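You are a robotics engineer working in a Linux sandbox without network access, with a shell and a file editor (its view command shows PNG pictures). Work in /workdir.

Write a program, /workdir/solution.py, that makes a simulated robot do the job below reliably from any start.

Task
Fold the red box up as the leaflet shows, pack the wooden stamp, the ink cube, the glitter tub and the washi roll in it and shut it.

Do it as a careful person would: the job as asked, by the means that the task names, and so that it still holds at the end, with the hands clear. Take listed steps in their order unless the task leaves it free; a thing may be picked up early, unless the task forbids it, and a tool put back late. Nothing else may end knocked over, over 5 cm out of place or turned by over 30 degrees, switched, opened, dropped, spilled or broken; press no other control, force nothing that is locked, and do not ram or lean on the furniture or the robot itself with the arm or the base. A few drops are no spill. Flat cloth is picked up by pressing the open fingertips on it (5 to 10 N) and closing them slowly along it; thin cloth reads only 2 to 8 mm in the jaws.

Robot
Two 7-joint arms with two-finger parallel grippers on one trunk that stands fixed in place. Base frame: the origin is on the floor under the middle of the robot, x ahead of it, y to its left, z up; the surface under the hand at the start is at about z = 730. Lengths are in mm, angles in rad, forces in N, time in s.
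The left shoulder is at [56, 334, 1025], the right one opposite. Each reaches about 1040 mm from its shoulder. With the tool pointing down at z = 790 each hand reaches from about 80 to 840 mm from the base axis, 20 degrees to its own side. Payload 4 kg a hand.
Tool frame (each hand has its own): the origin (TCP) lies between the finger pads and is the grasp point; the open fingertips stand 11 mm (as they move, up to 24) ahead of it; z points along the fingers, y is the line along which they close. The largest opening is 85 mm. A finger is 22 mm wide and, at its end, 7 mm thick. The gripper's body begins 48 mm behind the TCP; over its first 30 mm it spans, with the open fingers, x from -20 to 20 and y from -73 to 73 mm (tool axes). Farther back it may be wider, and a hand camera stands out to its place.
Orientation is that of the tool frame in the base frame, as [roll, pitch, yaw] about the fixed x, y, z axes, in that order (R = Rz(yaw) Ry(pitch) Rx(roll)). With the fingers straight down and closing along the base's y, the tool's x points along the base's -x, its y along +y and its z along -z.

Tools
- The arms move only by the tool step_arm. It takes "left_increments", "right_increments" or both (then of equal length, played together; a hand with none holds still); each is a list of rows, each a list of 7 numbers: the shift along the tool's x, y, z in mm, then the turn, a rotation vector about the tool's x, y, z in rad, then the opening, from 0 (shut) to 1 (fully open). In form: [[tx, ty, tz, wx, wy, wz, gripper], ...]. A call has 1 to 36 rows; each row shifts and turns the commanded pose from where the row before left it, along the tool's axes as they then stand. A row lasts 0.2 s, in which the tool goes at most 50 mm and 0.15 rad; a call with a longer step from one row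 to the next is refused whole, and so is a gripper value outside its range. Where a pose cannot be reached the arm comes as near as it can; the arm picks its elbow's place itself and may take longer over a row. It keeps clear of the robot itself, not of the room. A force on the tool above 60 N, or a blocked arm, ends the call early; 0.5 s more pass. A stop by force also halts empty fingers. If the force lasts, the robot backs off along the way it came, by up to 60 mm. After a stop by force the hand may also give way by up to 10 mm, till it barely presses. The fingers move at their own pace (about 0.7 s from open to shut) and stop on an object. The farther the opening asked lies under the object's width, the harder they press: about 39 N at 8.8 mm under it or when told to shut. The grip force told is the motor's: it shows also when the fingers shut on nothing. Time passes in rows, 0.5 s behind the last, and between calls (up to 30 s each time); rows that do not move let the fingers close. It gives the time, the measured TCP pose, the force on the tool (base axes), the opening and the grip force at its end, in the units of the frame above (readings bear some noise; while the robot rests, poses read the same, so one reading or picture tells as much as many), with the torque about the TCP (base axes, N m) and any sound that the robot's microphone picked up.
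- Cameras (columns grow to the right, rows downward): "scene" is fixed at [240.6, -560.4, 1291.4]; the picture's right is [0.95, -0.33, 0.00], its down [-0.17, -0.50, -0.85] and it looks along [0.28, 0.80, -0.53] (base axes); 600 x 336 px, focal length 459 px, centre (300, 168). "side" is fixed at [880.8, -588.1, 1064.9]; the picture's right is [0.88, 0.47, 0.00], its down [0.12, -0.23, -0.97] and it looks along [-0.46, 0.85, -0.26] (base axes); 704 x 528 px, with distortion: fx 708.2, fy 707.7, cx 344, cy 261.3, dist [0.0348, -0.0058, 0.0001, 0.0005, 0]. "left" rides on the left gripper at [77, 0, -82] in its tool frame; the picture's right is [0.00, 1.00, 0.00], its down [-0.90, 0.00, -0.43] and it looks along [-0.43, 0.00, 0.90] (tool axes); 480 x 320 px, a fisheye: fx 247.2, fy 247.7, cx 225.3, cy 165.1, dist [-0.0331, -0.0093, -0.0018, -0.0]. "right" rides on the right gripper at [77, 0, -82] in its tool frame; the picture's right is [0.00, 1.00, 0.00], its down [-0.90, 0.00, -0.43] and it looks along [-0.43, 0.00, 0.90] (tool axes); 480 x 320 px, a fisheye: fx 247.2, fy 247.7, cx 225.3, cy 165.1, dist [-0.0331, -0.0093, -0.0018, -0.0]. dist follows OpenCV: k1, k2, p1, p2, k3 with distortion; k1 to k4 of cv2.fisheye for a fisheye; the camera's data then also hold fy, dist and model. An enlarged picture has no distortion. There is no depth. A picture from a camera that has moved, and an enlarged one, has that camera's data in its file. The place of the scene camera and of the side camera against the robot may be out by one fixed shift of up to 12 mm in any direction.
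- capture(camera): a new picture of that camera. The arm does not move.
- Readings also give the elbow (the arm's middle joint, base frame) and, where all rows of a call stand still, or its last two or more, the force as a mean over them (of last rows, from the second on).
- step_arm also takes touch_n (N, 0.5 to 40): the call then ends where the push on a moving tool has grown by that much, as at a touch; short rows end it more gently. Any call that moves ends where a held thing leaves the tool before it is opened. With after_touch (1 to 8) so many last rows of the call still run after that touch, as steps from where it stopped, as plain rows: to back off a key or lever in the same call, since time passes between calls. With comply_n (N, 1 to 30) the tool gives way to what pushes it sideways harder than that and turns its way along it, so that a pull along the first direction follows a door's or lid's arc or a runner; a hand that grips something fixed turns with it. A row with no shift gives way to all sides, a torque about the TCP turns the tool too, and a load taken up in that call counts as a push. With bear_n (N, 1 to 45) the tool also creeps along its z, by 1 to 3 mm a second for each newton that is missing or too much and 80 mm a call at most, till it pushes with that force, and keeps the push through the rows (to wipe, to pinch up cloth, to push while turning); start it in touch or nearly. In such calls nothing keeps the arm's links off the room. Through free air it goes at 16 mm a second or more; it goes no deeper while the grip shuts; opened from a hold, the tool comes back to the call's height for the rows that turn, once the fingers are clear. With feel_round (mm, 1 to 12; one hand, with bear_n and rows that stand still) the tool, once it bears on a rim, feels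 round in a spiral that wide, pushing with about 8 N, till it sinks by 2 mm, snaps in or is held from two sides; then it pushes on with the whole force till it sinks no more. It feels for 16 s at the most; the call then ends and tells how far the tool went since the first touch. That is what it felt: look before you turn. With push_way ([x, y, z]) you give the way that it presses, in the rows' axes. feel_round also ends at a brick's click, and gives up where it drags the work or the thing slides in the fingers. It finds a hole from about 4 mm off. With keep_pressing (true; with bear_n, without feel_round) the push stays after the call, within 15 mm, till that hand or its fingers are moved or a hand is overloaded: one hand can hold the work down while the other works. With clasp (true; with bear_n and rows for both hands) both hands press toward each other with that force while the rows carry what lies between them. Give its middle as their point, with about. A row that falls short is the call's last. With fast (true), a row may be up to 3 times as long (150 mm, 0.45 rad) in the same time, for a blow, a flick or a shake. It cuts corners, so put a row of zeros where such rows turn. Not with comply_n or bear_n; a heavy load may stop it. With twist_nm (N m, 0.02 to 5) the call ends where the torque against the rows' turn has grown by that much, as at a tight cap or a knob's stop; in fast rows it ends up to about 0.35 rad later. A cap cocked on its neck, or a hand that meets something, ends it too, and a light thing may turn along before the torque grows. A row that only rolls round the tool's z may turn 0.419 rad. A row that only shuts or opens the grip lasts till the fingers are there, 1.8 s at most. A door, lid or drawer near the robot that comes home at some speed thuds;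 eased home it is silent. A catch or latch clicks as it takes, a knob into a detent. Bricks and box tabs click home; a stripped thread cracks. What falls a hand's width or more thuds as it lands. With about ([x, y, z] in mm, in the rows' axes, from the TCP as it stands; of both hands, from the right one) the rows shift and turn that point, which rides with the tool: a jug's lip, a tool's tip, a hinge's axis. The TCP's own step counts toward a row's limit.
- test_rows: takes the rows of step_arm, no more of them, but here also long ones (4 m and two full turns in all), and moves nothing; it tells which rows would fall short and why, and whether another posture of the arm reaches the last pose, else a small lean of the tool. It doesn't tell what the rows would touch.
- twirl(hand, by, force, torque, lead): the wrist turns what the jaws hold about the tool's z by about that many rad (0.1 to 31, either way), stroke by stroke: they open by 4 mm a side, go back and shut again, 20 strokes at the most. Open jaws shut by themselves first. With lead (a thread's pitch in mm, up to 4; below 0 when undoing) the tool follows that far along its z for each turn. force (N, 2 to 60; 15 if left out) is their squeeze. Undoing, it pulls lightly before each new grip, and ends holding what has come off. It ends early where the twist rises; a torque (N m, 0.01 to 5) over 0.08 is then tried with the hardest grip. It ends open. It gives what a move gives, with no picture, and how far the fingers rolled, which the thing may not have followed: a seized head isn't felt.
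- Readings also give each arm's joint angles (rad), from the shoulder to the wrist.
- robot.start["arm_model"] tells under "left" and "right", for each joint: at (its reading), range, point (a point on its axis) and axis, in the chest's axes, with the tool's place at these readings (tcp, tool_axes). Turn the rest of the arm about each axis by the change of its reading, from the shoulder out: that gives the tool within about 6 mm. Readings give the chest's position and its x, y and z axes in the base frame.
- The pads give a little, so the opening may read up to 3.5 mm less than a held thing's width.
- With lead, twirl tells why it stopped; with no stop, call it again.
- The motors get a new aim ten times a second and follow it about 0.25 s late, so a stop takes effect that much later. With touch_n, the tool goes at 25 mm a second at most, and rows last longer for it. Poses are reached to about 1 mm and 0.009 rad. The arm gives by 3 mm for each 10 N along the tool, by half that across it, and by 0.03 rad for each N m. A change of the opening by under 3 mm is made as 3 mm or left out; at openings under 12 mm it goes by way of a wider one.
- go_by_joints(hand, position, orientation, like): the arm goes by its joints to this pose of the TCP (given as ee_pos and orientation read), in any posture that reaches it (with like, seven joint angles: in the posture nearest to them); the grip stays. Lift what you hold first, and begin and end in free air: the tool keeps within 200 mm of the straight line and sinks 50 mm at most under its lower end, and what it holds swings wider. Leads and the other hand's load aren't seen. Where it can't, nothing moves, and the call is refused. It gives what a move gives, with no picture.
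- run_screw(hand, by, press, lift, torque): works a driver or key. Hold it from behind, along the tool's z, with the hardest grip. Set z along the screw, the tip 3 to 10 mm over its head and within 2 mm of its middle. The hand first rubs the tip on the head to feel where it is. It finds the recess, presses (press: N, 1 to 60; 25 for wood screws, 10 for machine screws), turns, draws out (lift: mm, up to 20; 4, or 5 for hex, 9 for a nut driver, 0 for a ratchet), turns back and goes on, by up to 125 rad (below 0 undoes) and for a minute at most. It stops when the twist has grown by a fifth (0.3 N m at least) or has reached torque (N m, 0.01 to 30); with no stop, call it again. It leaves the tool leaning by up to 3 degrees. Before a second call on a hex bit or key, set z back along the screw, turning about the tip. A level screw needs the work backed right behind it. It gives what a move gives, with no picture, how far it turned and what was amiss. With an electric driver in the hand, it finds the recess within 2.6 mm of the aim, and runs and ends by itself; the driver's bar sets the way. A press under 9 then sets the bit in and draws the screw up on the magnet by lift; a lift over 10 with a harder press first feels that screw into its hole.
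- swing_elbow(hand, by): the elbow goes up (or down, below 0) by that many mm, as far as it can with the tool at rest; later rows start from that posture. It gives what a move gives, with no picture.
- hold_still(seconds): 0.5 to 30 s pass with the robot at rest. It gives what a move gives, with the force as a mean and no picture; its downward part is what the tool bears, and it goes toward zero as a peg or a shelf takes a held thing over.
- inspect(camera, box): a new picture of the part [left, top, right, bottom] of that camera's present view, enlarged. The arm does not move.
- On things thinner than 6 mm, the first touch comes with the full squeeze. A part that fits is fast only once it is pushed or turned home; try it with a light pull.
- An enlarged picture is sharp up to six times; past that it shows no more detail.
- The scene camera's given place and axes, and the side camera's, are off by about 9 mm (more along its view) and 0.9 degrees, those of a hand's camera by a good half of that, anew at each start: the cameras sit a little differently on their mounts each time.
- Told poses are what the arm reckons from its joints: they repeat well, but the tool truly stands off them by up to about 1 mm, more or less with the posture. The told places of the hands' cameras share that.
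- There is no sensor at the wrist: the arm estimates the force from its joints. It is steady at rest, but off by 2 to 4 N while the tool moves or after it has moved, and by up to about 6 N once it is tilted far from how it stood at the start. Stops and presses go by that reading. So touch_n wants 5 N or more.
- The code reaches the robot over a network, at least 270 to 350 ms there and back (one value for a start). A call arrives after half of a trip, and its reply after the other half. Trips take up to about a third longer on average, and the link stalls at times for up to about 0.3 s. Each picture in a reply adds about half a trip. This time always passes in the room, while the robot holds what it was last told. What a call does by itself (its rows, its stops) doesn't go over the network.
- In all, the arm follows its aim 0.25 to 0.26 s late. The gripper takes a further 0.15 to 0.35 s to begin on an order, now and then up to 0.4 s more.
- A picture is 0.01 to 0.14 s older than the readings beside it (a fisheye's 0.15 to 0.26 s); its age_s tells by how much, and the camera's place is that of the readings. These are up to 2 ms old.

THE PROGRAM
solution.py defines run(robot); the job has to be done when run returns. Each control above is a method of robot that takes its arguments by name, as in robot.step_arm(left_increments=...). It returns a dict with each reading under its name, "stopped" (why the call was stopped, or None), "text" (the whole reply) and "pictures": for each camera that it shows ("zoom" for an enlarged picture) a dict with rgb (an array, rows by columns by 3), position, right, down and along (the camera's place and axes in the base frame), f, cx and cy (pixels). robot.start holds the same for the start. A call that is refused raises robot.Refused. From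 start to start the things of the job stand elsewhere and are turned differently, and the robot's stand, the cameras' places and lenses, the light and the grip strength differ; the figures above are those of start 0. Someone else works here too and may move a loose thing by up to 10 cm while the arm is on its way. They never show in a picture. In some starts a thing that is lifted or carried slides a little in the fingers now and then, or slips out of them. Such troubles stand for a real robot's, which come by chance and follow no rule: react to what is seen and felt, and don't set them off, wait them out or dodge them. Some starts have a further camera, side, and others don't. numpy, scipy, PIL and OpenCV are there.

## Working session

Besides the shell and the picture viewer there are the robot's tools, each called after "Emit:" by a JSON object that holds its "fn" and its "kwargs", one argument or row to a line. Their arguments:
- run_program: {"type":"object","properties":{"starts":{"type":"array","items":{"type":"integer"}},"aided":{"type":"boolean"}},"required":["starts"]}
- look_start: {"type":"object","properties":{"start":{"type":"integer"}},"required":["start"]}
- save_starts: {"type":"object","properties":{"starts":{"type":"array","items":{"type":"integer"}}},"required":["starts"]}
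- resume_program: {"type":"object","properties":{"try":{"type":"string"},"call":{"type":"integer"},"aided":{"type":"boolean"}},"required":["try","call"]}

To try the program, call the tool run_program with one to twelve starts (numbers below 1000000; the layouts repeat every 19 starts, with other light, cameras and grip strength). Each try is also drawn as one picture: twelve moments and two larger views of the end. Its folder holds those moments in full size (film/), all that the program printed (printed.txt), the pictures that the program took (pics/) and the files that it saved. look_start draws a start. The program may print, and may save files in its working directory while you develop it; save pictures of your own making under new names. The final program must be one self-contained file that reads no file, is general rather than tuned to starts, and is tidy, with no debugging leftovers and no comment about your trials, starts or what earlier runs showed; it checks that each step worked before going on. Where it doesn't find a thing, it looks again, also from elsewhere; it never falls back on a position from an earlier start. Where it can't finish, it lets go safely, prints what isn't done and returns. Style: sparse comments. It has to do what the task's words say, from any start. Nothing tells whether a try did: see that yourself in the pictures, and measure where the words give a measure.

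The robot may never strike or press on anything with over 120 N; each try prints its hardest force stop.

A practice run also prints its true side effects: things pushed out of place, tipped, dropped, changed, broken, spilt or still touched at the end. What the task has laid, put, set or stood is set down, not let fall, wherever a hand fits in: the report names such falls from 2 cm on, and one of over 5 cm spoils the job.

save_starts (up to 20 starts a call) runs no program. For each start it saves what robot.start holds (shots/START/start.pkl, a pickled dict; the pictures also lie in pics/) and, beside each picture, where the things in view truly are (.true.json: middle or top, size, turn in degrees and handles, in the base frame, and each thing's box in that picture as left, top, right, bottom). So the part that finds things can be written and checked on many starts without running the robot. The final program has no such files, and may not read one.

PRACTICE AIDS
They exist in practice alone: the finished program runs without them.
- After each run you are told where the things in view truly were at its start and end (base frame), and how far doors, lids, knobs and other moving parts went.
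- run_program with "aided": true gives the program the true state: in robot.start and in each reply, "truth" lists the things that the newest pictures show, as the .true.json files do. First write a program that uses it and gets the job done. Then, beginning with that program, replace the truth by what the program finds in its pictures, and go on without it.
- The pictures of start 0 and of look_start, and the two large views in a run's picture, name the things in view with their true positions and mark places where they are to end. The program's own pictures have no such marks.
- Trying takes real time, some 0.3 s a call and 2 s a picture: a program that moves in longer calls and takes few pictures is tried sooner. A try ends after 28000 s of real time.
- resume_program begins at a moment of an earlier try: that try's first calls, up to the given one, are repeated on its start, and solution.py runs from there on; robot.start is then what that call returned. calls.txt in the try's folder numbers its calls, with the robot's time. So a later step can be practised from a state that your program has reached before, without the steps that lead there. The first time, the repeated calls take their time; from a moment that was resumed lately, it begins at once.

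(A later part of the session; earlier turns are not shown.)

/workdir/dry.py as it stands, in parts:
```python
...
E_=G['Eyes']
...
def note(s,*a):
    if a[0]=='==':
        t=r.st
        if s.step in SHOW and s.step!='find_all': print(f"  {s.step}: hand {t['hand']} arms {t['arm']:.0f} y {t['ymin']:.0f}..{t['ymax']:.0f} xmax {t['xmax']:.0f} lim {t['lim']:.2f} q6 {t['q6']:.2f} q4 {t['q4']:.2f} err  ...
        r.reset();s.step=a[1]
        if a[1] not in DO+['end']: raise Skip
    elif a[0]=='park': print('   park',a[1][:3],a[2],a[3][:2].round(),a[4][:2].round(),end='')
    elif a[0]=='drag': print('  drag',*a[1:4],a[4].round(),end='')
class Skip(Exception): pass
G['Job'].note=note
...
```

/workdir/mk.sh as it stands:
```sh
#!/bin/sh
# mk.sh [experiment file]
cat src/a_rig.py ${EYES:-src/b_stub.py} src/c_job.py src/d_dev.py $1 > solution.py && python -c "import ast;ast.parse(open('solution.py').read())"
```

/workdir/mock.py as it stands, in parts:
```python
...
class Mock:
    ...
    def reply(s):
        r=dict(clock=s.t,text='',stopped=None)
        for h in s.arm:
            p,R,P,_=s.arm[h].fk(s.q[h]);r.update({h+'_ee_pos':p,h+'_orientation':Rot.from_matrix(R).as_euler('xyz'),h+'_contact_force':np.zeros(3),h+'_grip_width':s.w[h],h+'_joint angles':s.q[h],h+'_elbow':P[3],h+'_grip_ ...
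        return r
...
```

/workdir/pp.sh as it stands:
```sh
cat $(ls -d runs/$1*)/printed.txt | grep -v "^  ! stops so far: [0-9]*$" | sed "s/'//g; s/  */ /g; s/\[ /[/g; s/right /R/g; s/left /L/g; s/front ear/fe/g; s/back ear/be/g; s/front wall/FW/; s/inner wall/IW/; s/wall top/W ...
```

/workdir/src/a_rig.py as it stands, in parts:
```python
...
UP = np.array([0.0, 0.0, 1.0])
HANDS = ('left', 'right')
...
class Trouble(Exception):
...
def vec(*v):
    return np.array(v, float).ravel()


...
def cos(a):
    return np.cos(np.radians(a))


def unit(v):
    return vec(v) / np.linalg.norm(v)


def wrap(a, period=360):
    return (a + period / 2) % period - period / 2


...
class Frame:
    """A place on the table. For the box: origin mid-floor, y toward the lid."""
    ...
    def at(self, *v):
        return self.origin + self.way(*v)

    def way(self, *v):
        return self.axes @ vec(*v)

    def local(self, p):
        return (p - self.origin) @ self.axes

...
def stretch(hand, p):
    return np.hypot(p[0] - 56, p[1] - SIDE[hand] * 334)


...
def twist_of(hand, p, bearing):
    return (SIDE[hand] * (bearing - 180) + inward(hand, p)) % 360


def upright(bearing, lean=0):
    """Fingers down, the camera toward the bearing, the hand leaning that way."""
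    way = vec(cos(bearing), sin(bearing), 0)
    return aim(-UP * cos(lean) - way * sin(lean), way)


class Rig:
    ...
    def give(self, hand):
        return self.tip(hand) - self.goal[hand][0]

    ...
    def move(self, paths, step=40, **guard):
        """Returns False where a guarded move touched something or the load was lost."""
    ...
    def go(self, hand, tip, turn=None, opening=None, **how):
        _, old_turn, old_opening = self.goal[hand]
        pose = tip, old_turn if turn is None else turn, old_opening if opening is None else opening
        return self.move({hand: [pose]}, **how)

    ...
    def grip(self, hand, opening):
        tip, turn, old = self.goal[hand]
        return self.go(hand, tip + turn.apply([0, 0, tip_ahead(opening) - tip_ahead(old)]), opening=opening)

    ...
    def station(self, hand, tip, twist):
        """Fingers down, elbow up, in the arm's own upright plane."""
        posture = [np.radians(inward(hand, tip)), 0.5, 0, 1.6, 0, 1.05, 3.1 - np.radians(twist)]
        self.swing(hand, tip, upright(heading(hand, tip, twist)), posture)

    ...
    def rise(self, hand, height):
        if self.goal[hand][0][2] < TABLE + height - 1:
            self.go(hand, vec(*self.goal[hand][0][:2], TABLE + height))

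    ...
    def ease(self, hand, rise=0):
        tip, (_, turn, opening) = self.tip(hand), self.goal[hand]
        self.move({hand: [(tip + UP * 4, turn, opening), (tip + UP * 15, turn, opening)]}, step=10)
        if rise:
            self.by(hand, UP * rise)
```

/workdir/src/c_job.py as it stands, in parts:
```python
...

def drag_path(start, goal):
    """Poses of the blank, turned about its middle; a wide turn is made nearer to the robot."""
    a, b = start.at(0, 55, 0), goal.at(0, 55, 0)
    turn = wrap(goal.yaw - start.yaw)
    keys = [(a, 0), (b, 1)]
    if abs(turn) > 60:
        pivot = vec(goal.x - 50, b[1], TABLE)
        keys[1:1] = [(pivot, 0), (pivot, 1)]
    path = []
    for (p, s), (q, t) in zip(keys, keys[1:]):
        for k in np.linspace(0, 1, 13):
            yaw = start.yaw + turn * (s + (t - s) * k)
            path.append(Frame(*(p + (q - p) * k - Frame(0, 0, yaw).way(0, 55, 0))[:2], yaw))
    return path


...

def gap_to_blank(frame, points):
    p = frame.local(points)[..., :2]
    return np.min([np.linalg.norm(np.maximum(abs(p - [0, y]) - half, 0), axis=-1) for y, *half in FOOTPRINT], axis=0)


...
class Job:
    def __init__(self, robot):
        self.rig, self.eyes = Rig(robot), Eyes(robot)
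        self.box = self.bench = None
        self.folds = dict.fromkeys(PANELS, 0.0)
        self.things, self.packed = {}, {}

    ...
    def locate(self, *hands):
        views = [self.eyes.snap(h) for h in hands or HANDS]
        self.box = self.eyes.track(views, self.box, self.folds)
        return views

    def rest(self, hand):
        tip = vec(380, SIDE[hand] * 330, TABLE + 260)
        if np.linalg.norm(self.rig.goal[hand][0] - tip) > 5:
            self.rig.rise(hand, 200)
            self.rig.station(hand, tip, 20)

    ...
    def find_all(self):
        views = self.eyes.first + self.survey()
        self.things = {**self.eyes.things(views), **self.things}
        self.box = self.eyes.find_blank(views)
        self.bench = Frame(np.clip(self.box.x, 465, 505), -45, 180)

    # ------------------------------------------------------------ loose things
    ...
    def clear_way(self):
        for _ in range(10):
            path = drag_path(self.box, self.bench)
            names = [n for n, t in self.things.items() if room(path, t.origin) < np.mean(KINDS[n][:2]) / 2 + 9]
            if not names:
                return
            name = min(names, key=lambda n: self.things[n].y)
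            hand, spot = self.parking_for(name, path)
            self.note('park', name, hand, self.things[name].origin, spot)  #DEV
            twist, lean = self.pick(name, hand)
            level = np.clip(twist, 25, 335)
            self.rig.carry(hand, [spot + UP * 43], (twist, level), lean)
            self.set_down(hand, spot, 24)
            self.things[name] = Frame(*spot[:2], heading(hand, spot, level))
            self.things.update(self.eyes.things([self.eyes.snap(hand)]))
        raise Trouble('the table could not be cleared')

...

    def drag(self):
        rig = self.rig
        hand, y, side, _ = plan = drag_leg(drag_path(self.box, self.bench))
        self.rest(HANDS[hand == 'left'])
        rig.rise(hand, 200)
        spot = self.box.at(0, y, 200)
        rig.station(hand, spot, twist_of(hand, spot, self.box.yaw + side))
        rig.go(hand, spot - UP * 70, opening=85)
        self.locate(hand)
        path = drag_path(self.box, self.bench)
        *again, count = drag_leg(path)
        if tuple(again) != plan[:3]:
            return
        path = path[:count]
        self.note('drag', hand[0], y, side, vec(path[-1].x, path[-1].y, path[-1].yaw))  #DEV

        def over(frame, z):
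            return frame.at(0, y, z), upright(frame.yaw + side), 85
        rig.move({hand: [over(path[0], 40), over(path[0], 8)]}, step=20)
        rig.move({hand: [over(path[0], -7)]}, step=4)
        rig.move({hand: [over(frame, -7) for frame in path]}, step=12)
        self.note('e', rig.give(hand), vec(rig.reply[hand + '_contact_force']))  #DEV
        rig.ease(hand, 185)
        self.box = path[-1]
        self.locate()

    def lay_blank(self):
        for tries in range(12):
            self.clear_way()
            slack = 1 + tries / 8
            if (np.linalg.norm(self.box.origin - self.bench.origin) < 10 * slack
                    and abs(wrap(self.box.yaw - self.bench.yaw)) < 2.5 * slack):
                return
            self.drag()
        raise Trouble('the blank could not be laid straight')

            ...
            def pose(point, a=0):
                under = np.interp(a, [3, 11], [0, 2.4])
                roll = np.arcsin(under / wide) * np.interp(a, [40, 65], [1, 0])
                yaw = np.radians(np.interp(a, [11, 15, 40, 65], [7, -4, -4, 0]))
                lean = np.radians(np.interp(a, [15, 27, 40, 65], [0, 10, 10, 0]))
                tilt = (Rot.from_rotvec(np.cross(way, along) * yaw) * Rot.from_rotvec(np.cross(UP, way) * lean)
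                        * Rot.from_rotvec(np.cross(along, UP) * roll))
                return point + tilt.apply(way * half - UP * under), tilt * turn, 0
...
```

Emit:
{"fn": "run_program", "kwargs": {
  "starts": [0,9,11],
  "aided": true
}}

```text
start 0: the program ran to its end; ended at 859 s after 420 calls; force stops 0; side effects: none; picture: runs/044_start0/film.png
truly, at the start (base frame, mm): red box middle [486.0, 173.0, 731.0], turned 177.0 degrees; wooden stamp middle [658.0, -48.0, 740.0], turned -124.0 degrees; red box inside top [486.0, 171.0, 733.0], turned 177.0 degrees; ink cube middle [593.0, -132.0, 739.0], turned -83.0 degrees; glitter tub middle [643.0, 343.0, 741.0], turned -142.0 degrees; washi roll middle [588.0, 46.0, 743.0], turned -158.0 degrees; red box lid flap middle [473.0, -99.0, 731.0], turned to 0.0 degrees (shut 90.0, open 0.0); red box inner wall middle [493.0, 323.0, 731.0], turned to -0.0 degrees (shut 90.0, open 0.0); red box lid middle [477.0, -13.0, 731.0], turned to 0.0 degrees (shut 90.0, open 0.0); red box wall top middle [492.0, 296.0, 731.0], turned to -0.0 degrees (shut 90.0, open 0.0); red box right lid wing middle [382.0, -12.0, 731.0], turned to 0.0 degrees (shut 90.0, open 0.0); red box front wall middle [491.0, 268.0, 731.0], turned to -0.0 degrees (shut 90.0, open 0.0); red box left lid wing middle [572.0, -21.0, 731.0], turned to -0.0 degrees (shut 90.0, open 0.0); red box left front ear middle [596.0, 265.0, 731.0], turned to -0.0 degrees (shut 90.0, open 0.0); red box right front ear middle [385.0, 275.0, 731.0], turned to -0.0 degrees (shut 90.0, open 0.0); red box back wall middle [482.0, 77.0, 731.0], turned to -0.0 degrees (shut 90.0, open 0.0)
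truly, at the end (base frame, mm): red box middle [513.0, -35.0, 731.0], turned -180.0 degrees; wooden stamp middle [547.0, -67.0, 743.0], turned 180.0 degrees; red box inside top [513.0, -37.0, 733.0], turned -180.0 degrees; ink cube middle [480.0, -7.0, 742.0], turned -180.0 degrees; glitter tub middle [548.0, -7.0, 744.0], turned -98.0 degrees; washi roll middle [480.0, -66.0, 743.0], turned 133.0 degrees; red box wall top middle [513.0, 33.0, 780.0], turned to 82.6 degrees (shut 90.0, open 0.0); red box front wall middle [513.0, 37.0, 756.0], turned to 89.4 degrees (shut 90.0, open 0.0); red box inner wall middle [513.0, 30.0, 757.0], turned to 96.5 degrees (shut 90.0, open 0.0); red box lid flap middle [513.0, 25.0, 758.0], turned to 86.2 degrees (shut 90.0, open 0.0); red box left front ear middle [566.0, 33.0, 756.0], turned to 89.6 degrees (shut 90.0, open 0.0); red box right front ear middle [461.0, 33.0, 756.0], turned to 89.6 degrees (shut 90.0, open 0.0); red box left back ear middle [568.0, -104.0, 756.0], turned to 89.4 degrees (shut 90.0, open 0.0); red box back wall middle [514.0, -108.0, 756.0], turned to 87.4 degrees (shut 90.0, open 0.0); red box lid middle [513.0, -42.0, 778.0], turned to 93.5 degrees (shut 90.0, open 0.0); red box right back ear middle [459.0, -104.0, 756.0], turned to 89.5 degrees (shut 90.0, open 0.0)
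truly, parts that move: red box lid flap turns from 90 (shut) to 0 (open) degrees: 0 at the start, 0 to 122 on the way, 86.2 at the end; red box inner wall turns from 90 (shut) to 0 (open) degrees: -0 at the start, -0 to 132.2 on the way, 96.5 at the end; red box lid turns from 90 (shut) to 0 (open) degrees: 0 at the start, 0 to 93.5 on the way, 93.5 at the end; red box wall top turns from 90 (shut) to 0 (open) degrees: -0 at the start, -0 to 84.7 on the way, 82.6 at the end; red box right lid wing turns from 90 (shut) to 0 (open) degrees: 0 at the start, 0 to 151.8 on the way, 90.2 at the end; red box front wall turns from 90 (shut) to 0 (open) degrees: -0 at the start, -0 to 90.6 on the way, 89.4 at the end; red box left lid wing turns from 90 (shut) to 0 (open) degrees: -0 at the start, -0 to 154 on the way, 91.4 at the end; red box left front ear turns from 90 (shut) to 0 (open) degrees: -0 at the start, -11.3 to 147.7 on the way, 89.6 at the end

== find_all t=0 box(486,173,177) 
== lay_blank t=6 | park ink cube right [593,-132,730] [641,-340,730] | gripped ink r 13.6 0.0 34 34.0 18.7 | down 34.0 [1,0,2] | park wooden stamp right [658,-48,730] [581,-400,730] | gripped woo r 59.4 0.0 36 36.0 19.2 | down 36.0 [0,1,3] | park washi roll right [588,46,730] [416,-415,730] | gripped was r 45 0.0 42 40.8 12.0 | down 40.8 [0,0,1] | drag r 272 90 [486,-45,180] | e [2,3,5] [1,6,11] box(493,-36,180) 
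== calibrate t=118 
== fold_sides t=186 | pry -4.7 7.9 Rs=16 box(500,-38,180) Rs=138 Rfe=-7 Rbe=-7 Rs=82 Rfe=-1 Rbe=-1 | pry -1.1 9.1 Ls=23 Ls=139 Lbe=-8 Lfe=-8 Ls=83 Lbe=-1 Lfe=-1 
== fold_ears t=267 Rbe=152 Rs=79 Rbe=91 Lbe=150 Ls=80 Lbe=89 Rfe=146 Rs=81 box(504,-37,180) Rfe=87 Lfe=147 Lfe=88 
== fold_front t=371 | pry -3.2 10.8 IW=6 WT=6 FW=2 IW=72 IW=126 WT=8 FW=5 box(508,-34,181) Lfe=90 WT=11 IW=113 FW=90 Ls=83 Rs=83 Rfe=90 | pinch 20.0 [-46,-63,36] 0 !heard: click, click / stopped in row 7 (left hand): the held thing left the tool; the commanded pose is now the measured one | lock 9.6 2 WT=83 IW=96 Rs=89 Ls=89 
== fold_back t=443 BW=90 box(509,-107,180) box(509,-52,180) 
== fold_lid t=497 BW=41 | pry -0.5 5.8 Rw=13 box(514,-53,181) Rw=151 Rw=91 | pry -1.8 7.9 Lw=18 Lw=153 Lw=92 | pry -1.8 10.7 flap=15 flap=121 flap=72 box(513,-36,180) 
== pack t=624 | gripped was r 45 0.0 42 40.0 9.0 | down 40.0 [0,0,2] | gripped woo r 59.8 0.0 36 36.0 18.7 | down 36.0 [0,0,3] | gripped ink r 25.4 0.0 34 34.0 18.6 | down 34.0 [0,0,2] | gripped gli l 45 0.0 40 39.6 18.1 | down 39.6 [1,0,2] 
== shut_lid t=775 BW=88 lid=61 BW=90 flap=101 lid=68 flap=92 lid=84 BW=86 Rbe=89 flap=86 lid=94 
end t=858

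start 9: the program ran to its end; ended at 226 s after 126 calls; force stops 0; side effects: none; picture: runs/044_start9/film.png
truly, at the start (base frame, mm): red box middle [400.0, -18.0, 732.0], turned 26.0 degrees; wooden stamp middle [634.0, -118.0, 740.0], turned -117.0 degrees; red box inside top [400.0, -17.0, 733.0], turned 26.0 degrees; ink cube middle [662.0, 179.0, 739.0], turned -138.0 degrees; glitter tub middle [553.0, 283.0, 741.0], turned -158.0 degrees; washi roll middle [507.0, 183.0, 740.0], turned 65.0 degrees; red box inner wall middle [465.0, -153.0, 732.0], turned to 0.0 degrees (shut 90.0, open 0.0); red box wall top middle [454.0, -129.0, 732.0], turned to 0.0 degrees (shut 90.0, open 0.0); red box front wall middle [442.0, -104.0, 732.0], turned to -0.0 degrees (shut 90.0, open 0.0); red box right front ear middle [538.0, -60.0, 732.0], turned to -0.0 degrees (shut 90.0, open 0.0); red box left front ear middle [348.0, -152.0, 732.0], turned to -0.0 degrees (shut 90.0, open 0.0); red box right side middle [495.0, 28.0, 732.0], turned to -0.0 degrees (shut 90.0, open 0.0); red box right lid wing middle [404.0, 194.0, 731.0], turned to 0.0 degrees (shut 90.0, open 0.0); red box left side middle [305.0, -64.0, 732.0], turned to -0.0 degrees (shut 90.0, open 0.0); red box right back ear middle [454.0, 113.0, 732.0], turned to -0.0 degrees (shut 90.0, open 0.0); box leaflet middle [814.0, -30.0, 863.0], turned -91.0 degrees
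truly, at the end (base frame, mm): red box middle [447.0, -39.0, 732.0], turned 157.0 degrees; wooden stamp middle [651.0, -325.0, 740.0], turned -137.0 degrees; red box inside top [446.0, -40.0, 733.0], turned 157.0 degrees; ink cube middle [662.0, 179.0, 739.0], turned -138.0 degrees; glitter tub middle [553.0, 283.0, 741.0], turned -158.0 degrees; washi roll middle [456.0, 275.0, 740.0], turned 76.0 degrees; red box wall top middle [496.0, 74.0, 732.0], turned to 0.0 degrees (shut 90.0, open 0.0); red box inner wall middle [507.0, 99.0, 732.0], turned to -0.0 degrees (shut 90.0, open 0.0); red box front wall middle [485.0, 49.0, 732.0], turned to -0.0 degrees (shut 90.0, open 0.0); red box right front ear middle [389.0, 93.0, 732.0], turned to -0.0 degrees (shut 90.0, open 0.0); red box left front ear middle [582.0, 9.0, 732.0], turned to 0.0 degrees (shut 90.0, open 0.0); red box right side middle [350.0, 3.0, 732.0], turned to 0.1 degrees (shut 90.0, open 0.0); red box lid flap middle [339.0, -289.0, 732.0], turned to 0.0 degrees (shut 90.0, open 0.0); red box left side middle [544.0, -81.0, 732.0], turned to 0.0 degrees (shut 90.0, open 0.0); red box left lid wing middle [459.0, -250.0, 732.0], turned to 0.0 degrees (shut 90.0, open 0.0); red box lid middle [373.0, -210.0, 731.0], turned to 0.0 degrees (shut 90.0, open 0.0)
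truly, parts that move: red box inner wall turns from 90 (shut) to 0 (open) degrees: 0 at the start, 0 to 0.1 on the way, -0 at the end; red box wall top turns from 90 (shut) to 0 (open) degrees: 0 at the start, -0.1 to 0 on the way, 0 at the end; red box front wall turns from 90 (shut) to 0 (open) degrees: -0 at the start, -0 to -0 on the way, -0 at the end; red box right front ear turns from 90 (shut) to 0 (open) degrees: -0 at the start, -0 to -0 on the way, -0 at the end; red box left front ear turns from 90 (shut) to 0 (open) degrees: -0 at the start, -0 to -0 on the way, 0 at the end; red box right side turns from 90 (shut) to 0 (open) degrees: -0 at the start, -0 to 0.1 on the way, 0.1 at the end; red box right lid wing turns from 90 (shut) to 0 (open) degrees: 0 at the start, 0 to 0 on the way, 0 at the end; red box left side turns from 90 (shut) to 0 (open) degrees: -0 at the start, -0 to -0 on the way, 0 at the end

== find_all t=0 box(400,-18,26) 
== lay_blank t=6 | park wooden stamp right [634,-118,730] [650,-325,730] | gripped woo r 47.5 0.0 36 36.1 20.3 | down 36.1 [0,0,2] | park washi roll left [507,183,730] [455,275,730] | gripped was l 45 0.0 42 40.3 7.5 | down 40.3 [0,0,2] | drag r -147 90 [469,-88,103] | e [3,-4,9] [-3,-4,12] box(474,-57,79) | drag r -147 90 [468,-86,104] | e [4,-2,9] [0,-6,11] box(470,-67,93) | drag r -147 90 [467,-83,108] | e [4,-4,9] [1,-2,12] box(469,-72,100) | drag r -147 90 [468,-84,107] | e [5,-3,9] [1,-3,16] box(470,-77,102) | drag r -147 90 [469,-88,102] | e [2,6,9] [-1,8,13] box(470,-81,102) | drag r -147 90 [469,-89,102] | e [2,6,9] [1,7,13] | drag r -147 90 [467,-83,108] | e [6,-4,9] [1,-5,14] | drag l -147 90 [465,-45,180] | e [-2,-2,9] [-10,0,19] box(447,-39,157) Not done: the blank lies out of reach

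end t=225

start 11: the program ran to its end; ended at 905 s after 409 calls; force stops 0; side effects: none; picture: runs/044_start11/film.png
truly, at the start (base frame, mm): red box middle [487.0, 1.0, 731.0], turned -149.0 degrees; wooden stamp middle [621.0, -169.0, 743.0], turned -174.0 degrees; red box inside top [488.0, 0.0, 733.0], turned -149.0 degrees; ink cube middle [694.0, 205.0, 739.0], turned -29.0 degrees; glitter tub middle [579.0, 205.0, 741.0], turned -166.0 degrees; washi roll middle [609.0, 276.0, 740.0], turned 50.0 degrees; red box back wall middle [536.0, -81.0, 731.0], turned to -0.0 degrees (shut 90.0, open 0.0); red box lid middle [583.0, -159.0, 731.0], turned to 0.0 degrees (shut 90.0, open 0.0); red box right back ear middle [446.0, -135.0, 731.0], turned to 0.0 degrees (shut 90.0, open 0.0); red box right lid wing middle [503.0, -210.0, 731.0], turned to 0.0 degrees (shut 90.0, open 0.0); red box left back ear middle [627.0, -26.0, 731.0], turned to 0.0 degrees (shut 90.0, open 0.0); red box left lid wing middle [666.0, -112.0, 731.0], turned to 0.0 degrees (shut 90.0, open 0.0); red box lid flap middle [627.0, -232.0, 731.0], turned to 0.0 degrees (shut 90.0, open 0.0); red box right side middle [397.0, -53.0, 731.0], turned to -0.0 degrees (shut 90.0, open 0.0); red box left side middle [578.0, 56.0, 731.0], turned to 0.0 degrees (shut 90.0, open 0.0); red box front wall middle [438.0, 83.0, 731.0], turned to -0.0 degrees (shut 90.0, open 0.0)
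truly, at the end (base frame, mm): red box middle [517.0, -44.0, 731.0], turned -179.0 degrees; wooden stamp middle [485.0, -75.0, 743.0], turned 91.0 degrees; red box inside top [517.0, -46.0, 733.0], turned -179.0 degrees; ink cube middle [550.0, -75.0, 742.0], turned -89.0 degrees; glitter tub middle [549.0, -16.0, 744.0], turned -107.0 degrees; washi roll middle [482.0, -16.0, 743.0], turned 102.0 degrees; red box wall top middle [516.0, 25.0, 780.0], turned to 88.4 degrees (shut 90.0, open 0.0); red box front wall middle [515.0, 28.0, 756.0], turned to 89.4 degrees (shut 90.0, open 0.0); red box inner wall middle [516.0, 21.0, 756.0], turned to 90.7 degrees (shut 90.0, open 0.0); red box lid flap middle [516.0, 16.0, 760.0], turned to 87.0 degrees (shut 90.0, open 0.0); red box right front ear middle [463.0, 24.0, 756.0], turned to 89.6 degrees (shut 90.0, open 0.0); red box left front ear middle [568.0, 25.0, 756.0], turned to 89.6 degrees (shut 90.0, open 0.0); red box left back ear middle [573.0, -112.0, 756.0], turned to 89.4 degrees (shut 90.0, open 0.0); red box back wall middle [518.0, -117.0, 756.0], turned to 87.4 degrees (shut 90.0, open 0.0); red box lid middle [517.0, -51.0, 780.0], turned to 92.6 degrees (shut 90.0, open 0.0); red box right back ear middle [463.0, -113.0, 756.0], turned to 89.4 degrees (shut 90.0, open 0.0)
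truly, parts that move: red box back wall turns from 90 (shut) to 0 (open) degrees: -0 at the start, -0.3 to 90.5 on the way, 87.4 at the end; red box lid turns from 90 (shut) to 0 (open) degrees: 0 at the start, 0 to 92.7 on the way, 92.6 at the end; red box right back ear turns from 90 (shut) to 0 (open) degrees: 0 at the start, -10.4 to 151.3 on the way, 89.4 at the end; red box right lid wing turns from 90 (shut) to 0 (open) degrees: 0 at the start, 0 to 153.9 on the way, 91.5 at the end; red box left back ear turns from 90 (shut) to 0 (open) degrees: 0 at the start, -10.2 to 150.8 on the way, 89.4 at the end; red box left lid wing turns from 90 (shut) to 0 (open) degrees: 0 at the start, 0 to 153.6 on the way, 91.3 at the end; red box lid flap turns from 90 (shut) to 0 (open) degrees: 0 at the start, 0 to 122.9 on the way, 87 at the end; red box right side turns from 90 (shut) to 0 (open) degrees: -0 at the start, -0 to 139.5 on the way, 89.2 at the end

== find_all t=0 box(487,1,211) 
== lay_blank t=18 | park wooden stamp right [621,-169,730] [657,-340,730] | gripped woo r 10.3 0.0 46 46.0 17.6 | down 46.0 [0,0,0] | park glitter tub left [579,205,730] [522,305,730] | gripped gli l 45 0.0 40 40.0 17.6 | down 40.0 [0,0,2] | drag r 272 90 [487,-45,-180] | e [7,2,8] [3,2,11] box(500,-42,184) | drag r 272 90 [487,-45,-180] | e [8,1,8] [6,1,14] box(494,-44,181) 
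== calibrate t=122 
== fold_sides t=191 | pry -5.6 8.5 Rs=15 box(502,-46,180) Rs=139 Rfe=-9 Rbe=-9 Rs=83 Rfe=-1 Rbe=-1 | pry -0.1 9.3 Ls=22 Ls=139 Lbe=-8 Lfe=-8 Ls=83 Lbe=-1 Lfe=-1 
== fold_ears t=274 Rbe=151 Rs=79 Rbe=90 Lbe=150 Ls=79 Lbe=90 box(506,-45,181) Rfe=147 Rfe=88 Lfe=147 Ls=81 Lfe=88 
== fold_front t=384 | pry -2.4 10.5 IW=6 WT=6 FW=3 FW=1 IW=70 IW=124 WT=11 FW=5 Lfe=90 IW=111 FW=90 Rs=82 Rfe=90 box(510,-44,181) | pinch 24.4 [-45,-61,33] 0 !heard: click, click / stopped in row 7 (left hand): the held thing left the tool; the commanded pose is now the measured one | lock 9.6 2 WT=89 IW=90 Rs=89 Ls=89 
== fold_back t=459 BW=90 box(512,-117,181) box(511,-63,181) 
== fold_lid t=515 BW=42 | pry -1.0 6.0 Rw=13 box(516,-63,182) Rw=153 Rw=92 | pry -1.2 7.9 Lw=20 BW=40 Lw=152 Lw=92 | pry -1.9 10.8 flap=15 flap=123 flap=72 box(515,-45,181) 
== pack t=646 BW=42 | gripped woo r 24.5 0.0 46 46.0 17.3 | down 46.0 [1,0,2] | gripped ink l 342.4 0.0 34 34.1 17.3 | down 34.1 [0,-1,2] | gripped was l 45 0.0 42 40.0 9.1 | down 40.0 [0,0,2] | gripped gli l 45 0.0 40 40.0 17.3 | down 40.0 [1,0,3] 
== shut_lid t=817 BW=87 lid=61 BW=90 flap=104 lid=66 flap=92 lid=83 BW=86 flap=87 lid=93 
end t=904
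```

View /workdir/runs/044_start0/film.png

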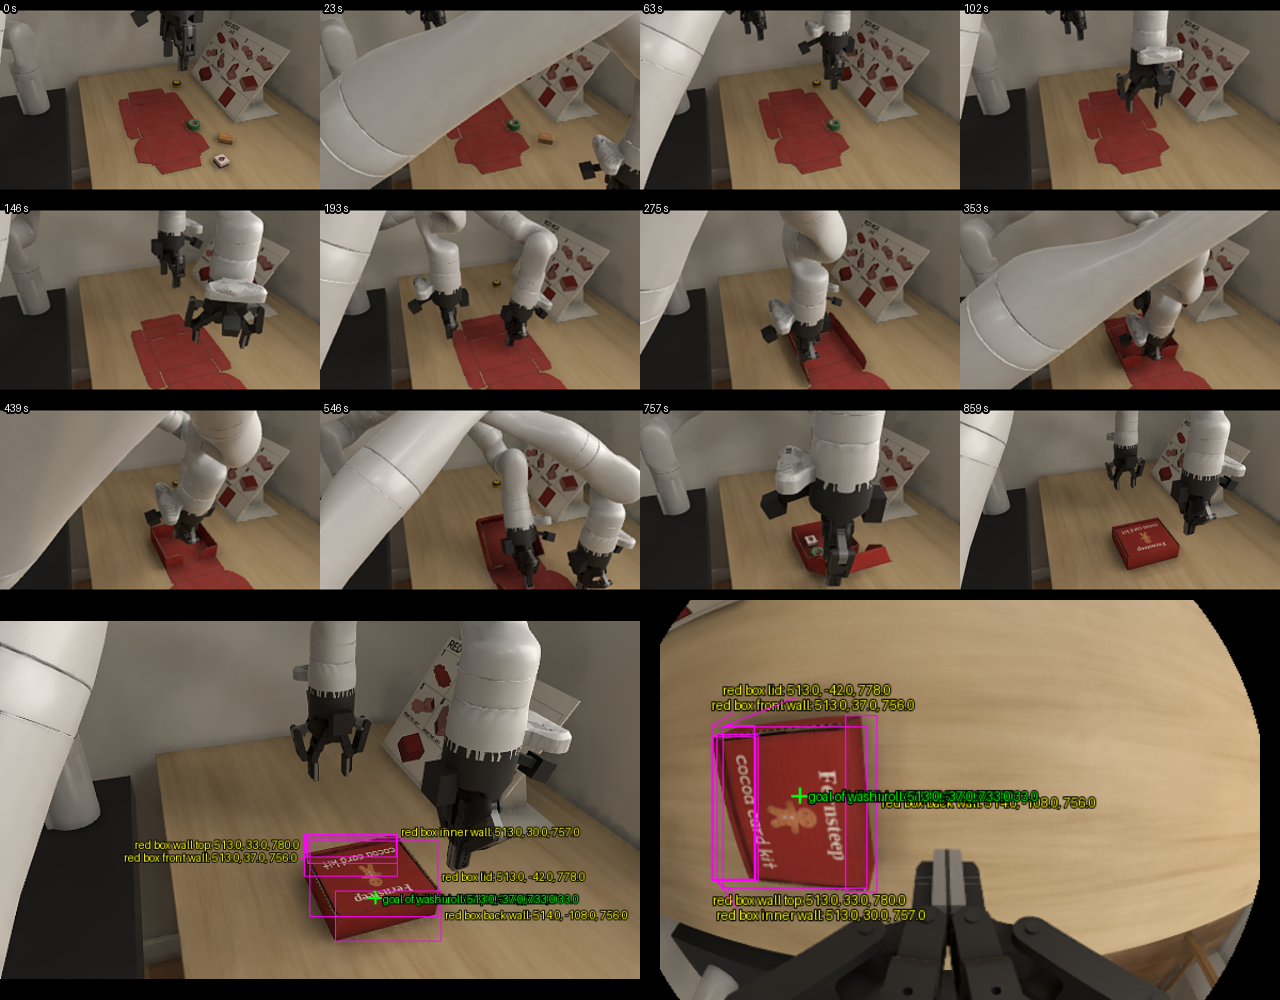

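```bash
cd /workdir && grep -l -i "click" runs/0[0-3]*/printed.txt | tail -4; f=$(grep -l -i "click" runs/0[0-3]*/printed.txt | tail -1); n=$(basename $(dirname $f) | cut -c1-3); sh pp.sh $n 200 | grep -i -B14 -A5 "click" | head -40
```

```text
runs/024_start2/printed.txt
runs/026_start2/printed.txt
runs/029_start2/printed.txt
 box 467 -34 732 180.0 0
 pre 7.1 -1,-10,6 at -1.9 z 1.3
 at30 8.8 -1,-12,-1
pry t=232 l: p=-0,-100,32 e=-0,-1,1 F=-1,-3,3 r: p=-2,41,4 e=-2,2,17 F=5,6,35
 box 468 -33 731 180.0 0 IW=124 FW=2 WT=16
 box 468 -32 731 -180.0 0 IW=69 WT=6
 box 468 -32 731 -180.0 0
in t=249 l: p=-45,-115,17 e=-0,-1,-0 F=1,-3,2 w=32.3 r: p=-2,40,4 e=-4,-0,17 F=3,3,33
 box 469 -31 731 -180.0 0 IW=123 WT=13 FW=5
up t=256 l: p=-45,-59,36 e=-0,5,16 F=6,0,28 w=29.7 r: p=-2,40,4 e=-4,-0,17 F=3,3,33
 box 469 -31 731 -180.0 0 Lfe=90 WT=19 IW=112 FW=89 Ls=83 Rs=83
pinch t=260 l: p=-45,-63,28 e=0,4,8 F=1,3,13 w=21.6 r: p=-2,40,4 e=-4,-0,17 F=3,3,33
 box 469 -31 731 -180.0 0 WT=35 IW=119 Ls=86 Rs=86
above t=265 l: p=-45,-68,21 e=0,0,1 F=-0,0,5 w=9.2 r: p=60,-68,63 e=-0,-0,1 F=-1,-3,1
 ! heard: click, click | stopped in row 7 (Lhand): the held thing Lthe tool; the commanded pose is now the measured one
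press t=276 l: p=-45,-69,9 e=-0,-1,0 F=1,-0,2 w=9.2 r: p=58,-68,51 e=-2,-2,15 F=3,4,31
 box 468 -31 732 180.0 0 IW=95 WT=86 Rs=89 Ls=89
shut t=278 l: p=-46,-69,9 e=-1,-1,-0 F=-1,-2,0 w=9.7 r: p=58,-68,51 e=-2,-2,15 F=2,3,30
 box 469 -32 732 180.0 0 WT=89 IW=90
 box 469 -32 732 180.0 0
```

```bash
cd /workdir && sed -n 40,62p runs/044_start9/calls.txt | tr '\n' ';'; cat > exp/e3.py <<'E'

def run(robot):
    j=Job(robot);rig=j.rig;j.tell=lambda T:0;hand='right'
    j.box=Frame(400,-18,26);rig.rise('left',200);j.rest('left');rig.rise(hand,200)
    y,side=-147,90
    spot=j.box.at(0,y,200);rig.station(hand,spot,twist_of(hand,spot,j.box.yaw+side));rig.grip(hand,85)
    for turn,tilt,depth,step in ((30,0,7,12),(-30,0,7,12),(30,1.2,7,12),(-30,1.2,7,12),(30,2.2,7,12),(-30,2.2,7,12),(30,1.8,14,12),(-30,1.8,14,12),(30,1.2,7,4),(-30,1.2,7,4)):
        j.locate(hand);b=j.box;m=b.at(0,55,0)
        path=[Frame(*(m-Frame(0,0,b.yaw+t).way(0,55,0))[:2],b.yaw+t) for t in np.linspace(0,turn,13)]
        def over(f,z,t=0):
            u=f.way(np.sign(turn),0,0)
            return f.at(0,y,z),Rot.from_rotvec(np.cross(u,UP)*np.radians(t))*upright(f.yaw+side),85
        rig.move({hand:[over(path[0],40),over(path[0],8)]},step=20);rig.move({hand:[over(path[0],-depth)]},step=4)
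        rig.move({hand:[over(f,-depth,tilt*(k>0)) for k,f in enumerate(path)]},step=step)
        f=path[-1];R=rig.pose(hand,85)[1]
        print(f"\nturn {turn} tilt {tilt} d {depth} step {step}: e {rig.give(hand)@f.axes} rot {np.degrees((R*over(f,0)[1].inv()).as_rotvec())@f.axes} F {vec(rig.reply[hand+'_contact_force'])@f.axes} M {vec(rig.reply[hand+'_ft_torque'])@f.axes*10}",end='')
        rig.ease(hand,120);j.locate(hand);print(' got %.1f'%wrap(j.box.yaw-b.yaw),'spot off',f.local(j.box.at(0,y,0))[:2],end='')
E
./mk.sh exp/e3.py
```

```text
40 63.3 s step_arm;41 63.7 s capture;42 65.3 s step_arm;43 67.6 s go_by_joints;44 72.1 s go_by_joints;45 73.4 s step_arm;46 73.7 s capture;47 76.2 s step_arm;48 77.8 s step_arm;49 85.9 s step_arm;50 87.2 s step_arm;51 88.8 s step_arm;52 91.4 s step_arm;53 91.8 s capture;54 92.3 s capture;55 95.2 s go_by_joints;56 96.6 s step_arm;57 97.1 s capture;58 99.7 s step_arm;59 101.4 s step_arm;60 106.9 s step_arm;61 108.5 s step_arm;62 110.4 s step_arm;
```

Emit:
{"fn": "resume_program", "kwargs": {
  "try": "044_start9",
  "call": 44,
  "aided": true
}}

```text
start 9: the program ran to its end; ended at 209 s after 74 calls; force stops 0; side effects: none; picture: runs/045_start9/film.png
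truly, at the start (base frame, mm): red box middle [400.0, -18.0, 732.0], turned 26.0 degrees; wooden stamp middle [634.0, -118.0, 740.0], turned -117.0 degrees; red box inside top [400.0, -17.0, 733.0], turned 26.0 degrees; ink cube middle [662.0, 179.0, 739.0], turned -138.0 degrees; glitter tub middle [553.0, 283.0, 741.0], turned -158.0 degrees; washi roll middle [507.0, 183.0, 740.0], turned 65.0 degrees; red box inner wall middle [465.0, -153.0, 732.0], turned to 0.0 degrees (shut 90.0, open 0.0); red box wall top middle [454.0, -129.0, 732.0], turned to 0.0 degrees (shut 90.0, open 0.0); red box front wall middle [442.0, -104.0, 732.0], turned to -0.0 degrees (shut 90.0, open 0.0); red box right front ear middle [538.0, -60.0, 732.0], turned to -0.0 degrees (shut 90.0, open 0.0); red box left front ear middle [348.0, -152.0, 732.0], turned to -0.0 degrees (shut 90.0, open 0.0); red box right side middle [495.0, 28.0, 732.0], turned to -0.0 degrees (shut 90.0, open 0.0); red box right lid wing middle [404.0, 194.0, 731.0], turned to 0.0 degrees (shut 90.0, open 0.0); red box left side middle [305.0, -64.0, 732.0], turned to -0.0 degrees (shut 90.0, open 0.0); red box right back ear middle [454.0, 113.0, 732.0], turned to -0.0 degrees (shut 90.0, open 0.0); box leaflet middle [814.0, -30.0, 863.0], turned -91.0 degrees
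truly, at the end (base frame, mm): red box middle [438.0, 13.0, 732.0], turned 27.0 degrees; wooden stamp middle [651.0, -325.0, 740.0], turned -137.0 degrees; red box inside top [437.0, 15.0, 733.0], turned 27.0 degrees; ink cube middle [662.0, 179.0, 739.0], turned -138.0 degrees; glitter tub middle [553.0, 283.0, 741.0], turned -158.0 degrees; washi roll middle [459.0, 276.0, 740.0], turned 75.0 degrees; red box inner wall middle [505.0, -121.0, 731.0], turned to 0.0 degrees (shut 90.0, open 0.0); red box wall top middle [493.0, -97.0, 732.0], turned to -0.0 degrees (shut 90.0, open 0.0); red box front wall middle [481.0, -72.0, 732.0], turned to 0.0 degrees (shut 90.0, open 0.0); red box left front ear middle [387.0, -121.0, 732.0], turned to 0.0 degrees (shut 90.0, open 0.0); red box right front ear middle [576.0, -27.0, 732.0], turned to 0.1 degrees (shut 90.0, open 0.0); red box left side middle [343.0, -34.0, 732.0], turned to 0.1 degrees (shut 90.0, open 0.0); red box right side middle [532.0, 61.0, 732.0], turned to 0.0 degrees (shut 90.0, open 0.0); red box back wall middle [395.0, 99.0, 732.0], turned to -0.0 degrees (shut 90.0, open 0.0); red box left back ear middle [301.0, 51.0, 732.0], turned to 0.1 degrees (shut 90.0, open 0.0); red box lid flap middle [315.0, 256.0, 731.0], turned to 0.0 degrees (shut 90.0, open 0.0)
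truly, parts that move: red box inner wall turns from 90 (shut) to 0 (open) degrees: 0 at the start, 0 to 0.2 on the way, 0 at the end; red box wall top turns from 90 (shut) to 0 (open) degrees: 0 at the start, -0.1 to 0 on the way, -0 at the end; red box front wall turns from 90 (shut) to 0 (open) degrees: -0 at the start, -0 to -0 on the way, 0 at the end; red box right front ear turns from 90 (shut) to 0 (open) degrees: -0 at the start, -0 to 0.1 on the way, 0.1 at the end; red box left front ear turns from 90 (shut) to 0 (open) degrees: -0 at the start, -0 to -0 on the way, 0 at the end; red box right side turns from 90 (shut) to 0 (open) degrees: -0 at the start, -0 to -0 on the way, 0 at the end; red box right lid wing turns from 90 (shut) to 0 (open) degrees: 0 at the start, 0 to 0 on the way, 0 at the end; red box left side turns from 90 (shut) to 0 (open) degrees: -0 at the start, -0 to 0.1 on the way, 0.1 at the end

turn 30 tilt 0 d 7 step 12: e [-1.2 -2.   8.6] rot [-0.3  1.  -0.4] F [-5.7  0.1 16.6] M [ 2.2  6.  -1.4] got 23.3 spot off [ -12.2 -150.7]
turn -30 tilt 0 d 7 step 12: e [8.4 1.1 8.5] rot [ 0.  -1.4  0.2] F [ 6.6  1.2 15.2] M [-0.9 -1.6  2. ] got -22.1 spot off [  23.9 -145.2]
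turn 30 tilt 1.2 d 7 step 12: e [-1.7 -1.5  9.4] rot [-0.  -0.  -0.8] F [-6.5  0.5 19.8] M [ 0.6  8.  -1. ] got 23.0 spot off [  -9.5 -151.8]
turn -30 tilt 1.2 d 7 step 12: e [9.1 2.1 8.8] rot [-0.1 -0.8  0.3] F [ 7.   1.  14.3] M [ 1.4 -3.3  0.8] got -20.6 spot off [  18.5 -148.2]
turn 30 tilt 2.2 d 7 step 12: e [-2.1 -0.5  9.8] rot [-0.2 -0.5 -0.6] F [-6.8  2.6 18.9] M [-0.4  9.4 -1. ] got 17.5 spot off [  -8.7 -156. ]
turn -30 tilt 2.2 d 7 step 12: e [8.6 3.4 9.6] rot [0.1 0.1 0.1] F [ 6.3  2.3 13.4] M [-1.  -3.3  0.7] got -19.6 spot off [  14.8 -151.1]
turn 30 tilt 1.8 d 14 step 12: e [-3.1 -0.1 16.1] rot [-0.1  0.1 -0.9] F [-11.6   3.5  29.8] M [ 0.9 11.7 -2.6] got 21.5 spot off [ -14.6 -150.7]
turn -30 tilt 1.8 d 14 step 12: e [14.8  4.1 15.3] rot [ 0.1 -1.1  0.7] F [11.1  2.3 24.8] M [-2.3 -5.6  1.5] got -22.5 spot off [  23.3 -145.9]
turn 30 tilt 1.2 d 7 step 4: e [-1.1  0.9  9.4] rot [-0.  -0.2 -0.6] F [-6.9  1.2 19. ] M [ 1.9  9.3 -1.2] got 22.7 spot off [  -8.2 -152. ]
turn -30 tilt 1.2 d 7 step 4: e [9.5 4.6 8.7] rot [ 0.2 -0.9  0.5] F [ 6.7 -0.3 17.1] M [-0.7 -7.3  0.3] got -22.2 spot off [  18.3 -146. ]
```

```bash
cd /workdir && python - <<'E'
s=open('src/c_job.py').read()
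def sub(a,b,new):
    global s
    i=s.index(a);k=s.index(b,i);s=s[:i]+new+s[k:]
sub("def drag_path","def gap_to_blank",'''def drag_path(start, goal, direct):
    """Poses of the blank, turned about its middle on the way, or at a pivot nearer to the robot."""
    a, b = start.at(0, 55, 0), goal.at(0, 55, 0)
    turn = wrap(goal.yaw - start.yaw)
    pivot = b - vec(min(60, abs(turn)), 0, 0)
    keys = [(a, 0), (b, 1)] if direct else [(a, 0), (pivot, 0), (pivot, 1), (b, 1)]
    path = [start]
    for (p, s), (q, t) in zip(keys, keys[1:]):
        n = int(np.linalg.norm(q - p) / 20 + abs(turn * (t - s)) / 6) + 1
        for k in np.arange(1, n + 1) / n:
            yaw = start.yaw + turn * (s + (t - s) * k)
            path.append(Frame(*(p + (q - p) * k - Frame(0, 0, yaw).way(0, 55, 0))[:2], yaw))
    return path


def drag_leg(path, hand, y, side, nearest):
    """Places and bearings of a hand that presses on the blank, as far along the path as it can go."""
    leg, first = [], path[0].at(0, y, 0)
    for before, frame in zip(path[:1] + path, path):
        turned, p = frame.yaw - path[0].yaw, frame.at(0, y, 0)
        # Friction turns the blank only about a point far from the fingers, and they slip as it does.
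        if abs(turned) > 45 or np.linalg.norm(p - before.at(0, y, 0)) < 2.6 * abs(frame.yaw - before.yaw):
            break
        p, bearing = first + 1.06 * (p - first), path[0].yaw + side + 1.3 * turned
        if (stretch(hand, p) > 685 or p[0] < nearest or p[0] + 95 * cos(bearing) > 700
                or not 8 < twist_of(hand, p, bearing) < 348):
            break
        leg.append((p, bearing))
    return leg


def drag_plan(start, goal, nearest):
    """The whole path, and the hand and leg that go farthest along it."""
    for direct in (True, False)[abs(wrap(goal.yaw - start.yaw)) > 60:]:
        path, plans = drag_path(start, goal, direct), []
        for hand, y, side in itertools.product(HANDS, (272, -147, 0), (90, -90, 70, 110, -70, -110)):
            leg = drag_leg(path, hand, y, side, nearest)
            plans.append((len(leg) - 0.5 * (y == 0) - 0.6 * (abs(side) != 90), -stretch(hand, start.at(0, y, 0)), hand, leg))
        hand, leg = max(plans, key=lambda plan: plan[:2])[2:]
        if len(leg) >= min(len(path), 5):
            break
    if len(leg) < 2:
        raise Trouble('the blank lies out of reach')
    return path, hand, leg


''')
sub("    def drag(self):","    def lay_blank",'''    def drag(self):
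        rig = self.rig
        _, hand, leg = drag_plan(self.box, self.bench, self.nearest)
        self.rest(HANDS[hand == 'left'])
        rig.rise(hand, 200)
        spot, bearing = leg[0]
        rig.station(hand, spot + UP * 200, twist_of(hand, spot, bearing))
        rig.go(hand, spot + UP * 130, opening=85)
        seen = self.box
        self.locate()
        if np.linalg.norm(self.box.origin - seen.origin) > 8 or abs(wrap(self.box.yaw - seen.yaw)) > 2:
            return
        end = drag_path(seen, self.bench, True) and drag_plan(seen, self.bench, self.nearest)[0][len(leg) - 1]
        self.note('drag', hand[0], seen.local(spot)[1], wrap(bearing - seen.yaw), vec(end.x, end.y, end.yaw))  #DEV
        leg.append((leg[-1][0] + 4 * unit(leg[-1][0] - leg[-2][0]), leg[-1][1]))
        rig.move({hand: [(spot + UP * z, upright(bearing), 85) for z in (40, 8)]}, step=20)
        rig.go(hand, spot - UP * 7, step=4)
        rig.move({hand: [(p - UP * 7, upright(b), 85) for p, b in leg]}, step=14)
        rig.ease(hand, 185)
        self.box = end
        self.locate()

''')
s=s.replace("        _, hand, leg = drag_plan(self.box, self.bench, self.nearest)\n        self.rest(HANDS[hand == 'left'])","        path, hand, leg = drag_plan(self.box, self.bench, self.nearest)\n        self.rest(HANDS[hand == 'left'])")
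s=s.replace("        end = drag_path(seen, self.bench, True) and drag_plan(seen, self.bench, self.nearest)[0][len(leg) - 1]\n","        end = path[len(leg) - 1]\n")
s=s.replace("            path = drag_path(self.box, self.bench)\n            names","            path = drag_plan(self.box, self.bench, self.nearest)[0]\n            names")
s=s.replace("        self.bench = Frame(np.clip(self.box.x, 465, 505), -45, 180)\n","        self.bench = Frame(np.clip(self.box.x - 5, 460, 500), -45, 180)\n        self.nearest = self.box.at(0, 55, 0)[0] - 110\n")
s=s.replace("self.box = self.bench = None","self.box = self.bench = self.nearest = None")
s=s.replace("for tries in range(12):","for tries in range(16):").replace("slack = 1 + tries / 8","slack = 1 + tries / 10")
open('src/c_job.py','w').write(s)
d=open('dry.py').read()
d=d.replace("class Skip","""_ease=G['Rig'].ease
rng=np.random.default_rng(int(sys.argv[3]) if len(sys.argv)>3 else 0)
def track(s,v,b,f):
    if getattr(j,'dragged',None) is not None and b is not j.dragged:
        o=j.dragged;j.dragged=None;t=abs(b.yaw-o.yaw);d=np.linalg.norm(b.origin-o.origin)
        return G['Frame'](*(b.origin[:2]+rng.normal(size=2)*(3+.03*d+.15*t)+[3,0]),b.yaw+rng.normal()*(.6+.12*t))
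    return b
E_.track=track
class Skip""").replace("print('  drag',*a[1:4],a[4].round(),end='')","j.dragged=j.box;print(' d',a[1],*np.round(a[2:4]).astype(int),a[4][2].round().astype(int),end=',')").replace("print('   park',a[1][:3],a[2],a[3][:2].round(),a[4][:2].round(),end='')","print(' P',a[1][:3],a[2][0],end=',')")
open('dry.py','w').write(d)
E
./mk.sh; python dry.py "range(19)" find_all,lay_blank 2>&1 | sed 's/  */ /g; s/\. / /g; s/\.\]/]/g; s/\[ /[/g; s/lay_blank//; s/err 0.0//'| cut -c1-330
```

```text
0 Traceback (most recent call last):
 File "/workdir/dry.py", line 45, in <module>
 for n in DO: j.note('==',n);getattr(j,n)()
 ~~~~~~~~~~~~^^
 File "<string>", line 513, in 
 File "<string>", line 454, in clear_way
 File "<string>", line 316, in drag_plan
TypeError: slice indices must be integers or None or have an __index__ method
```

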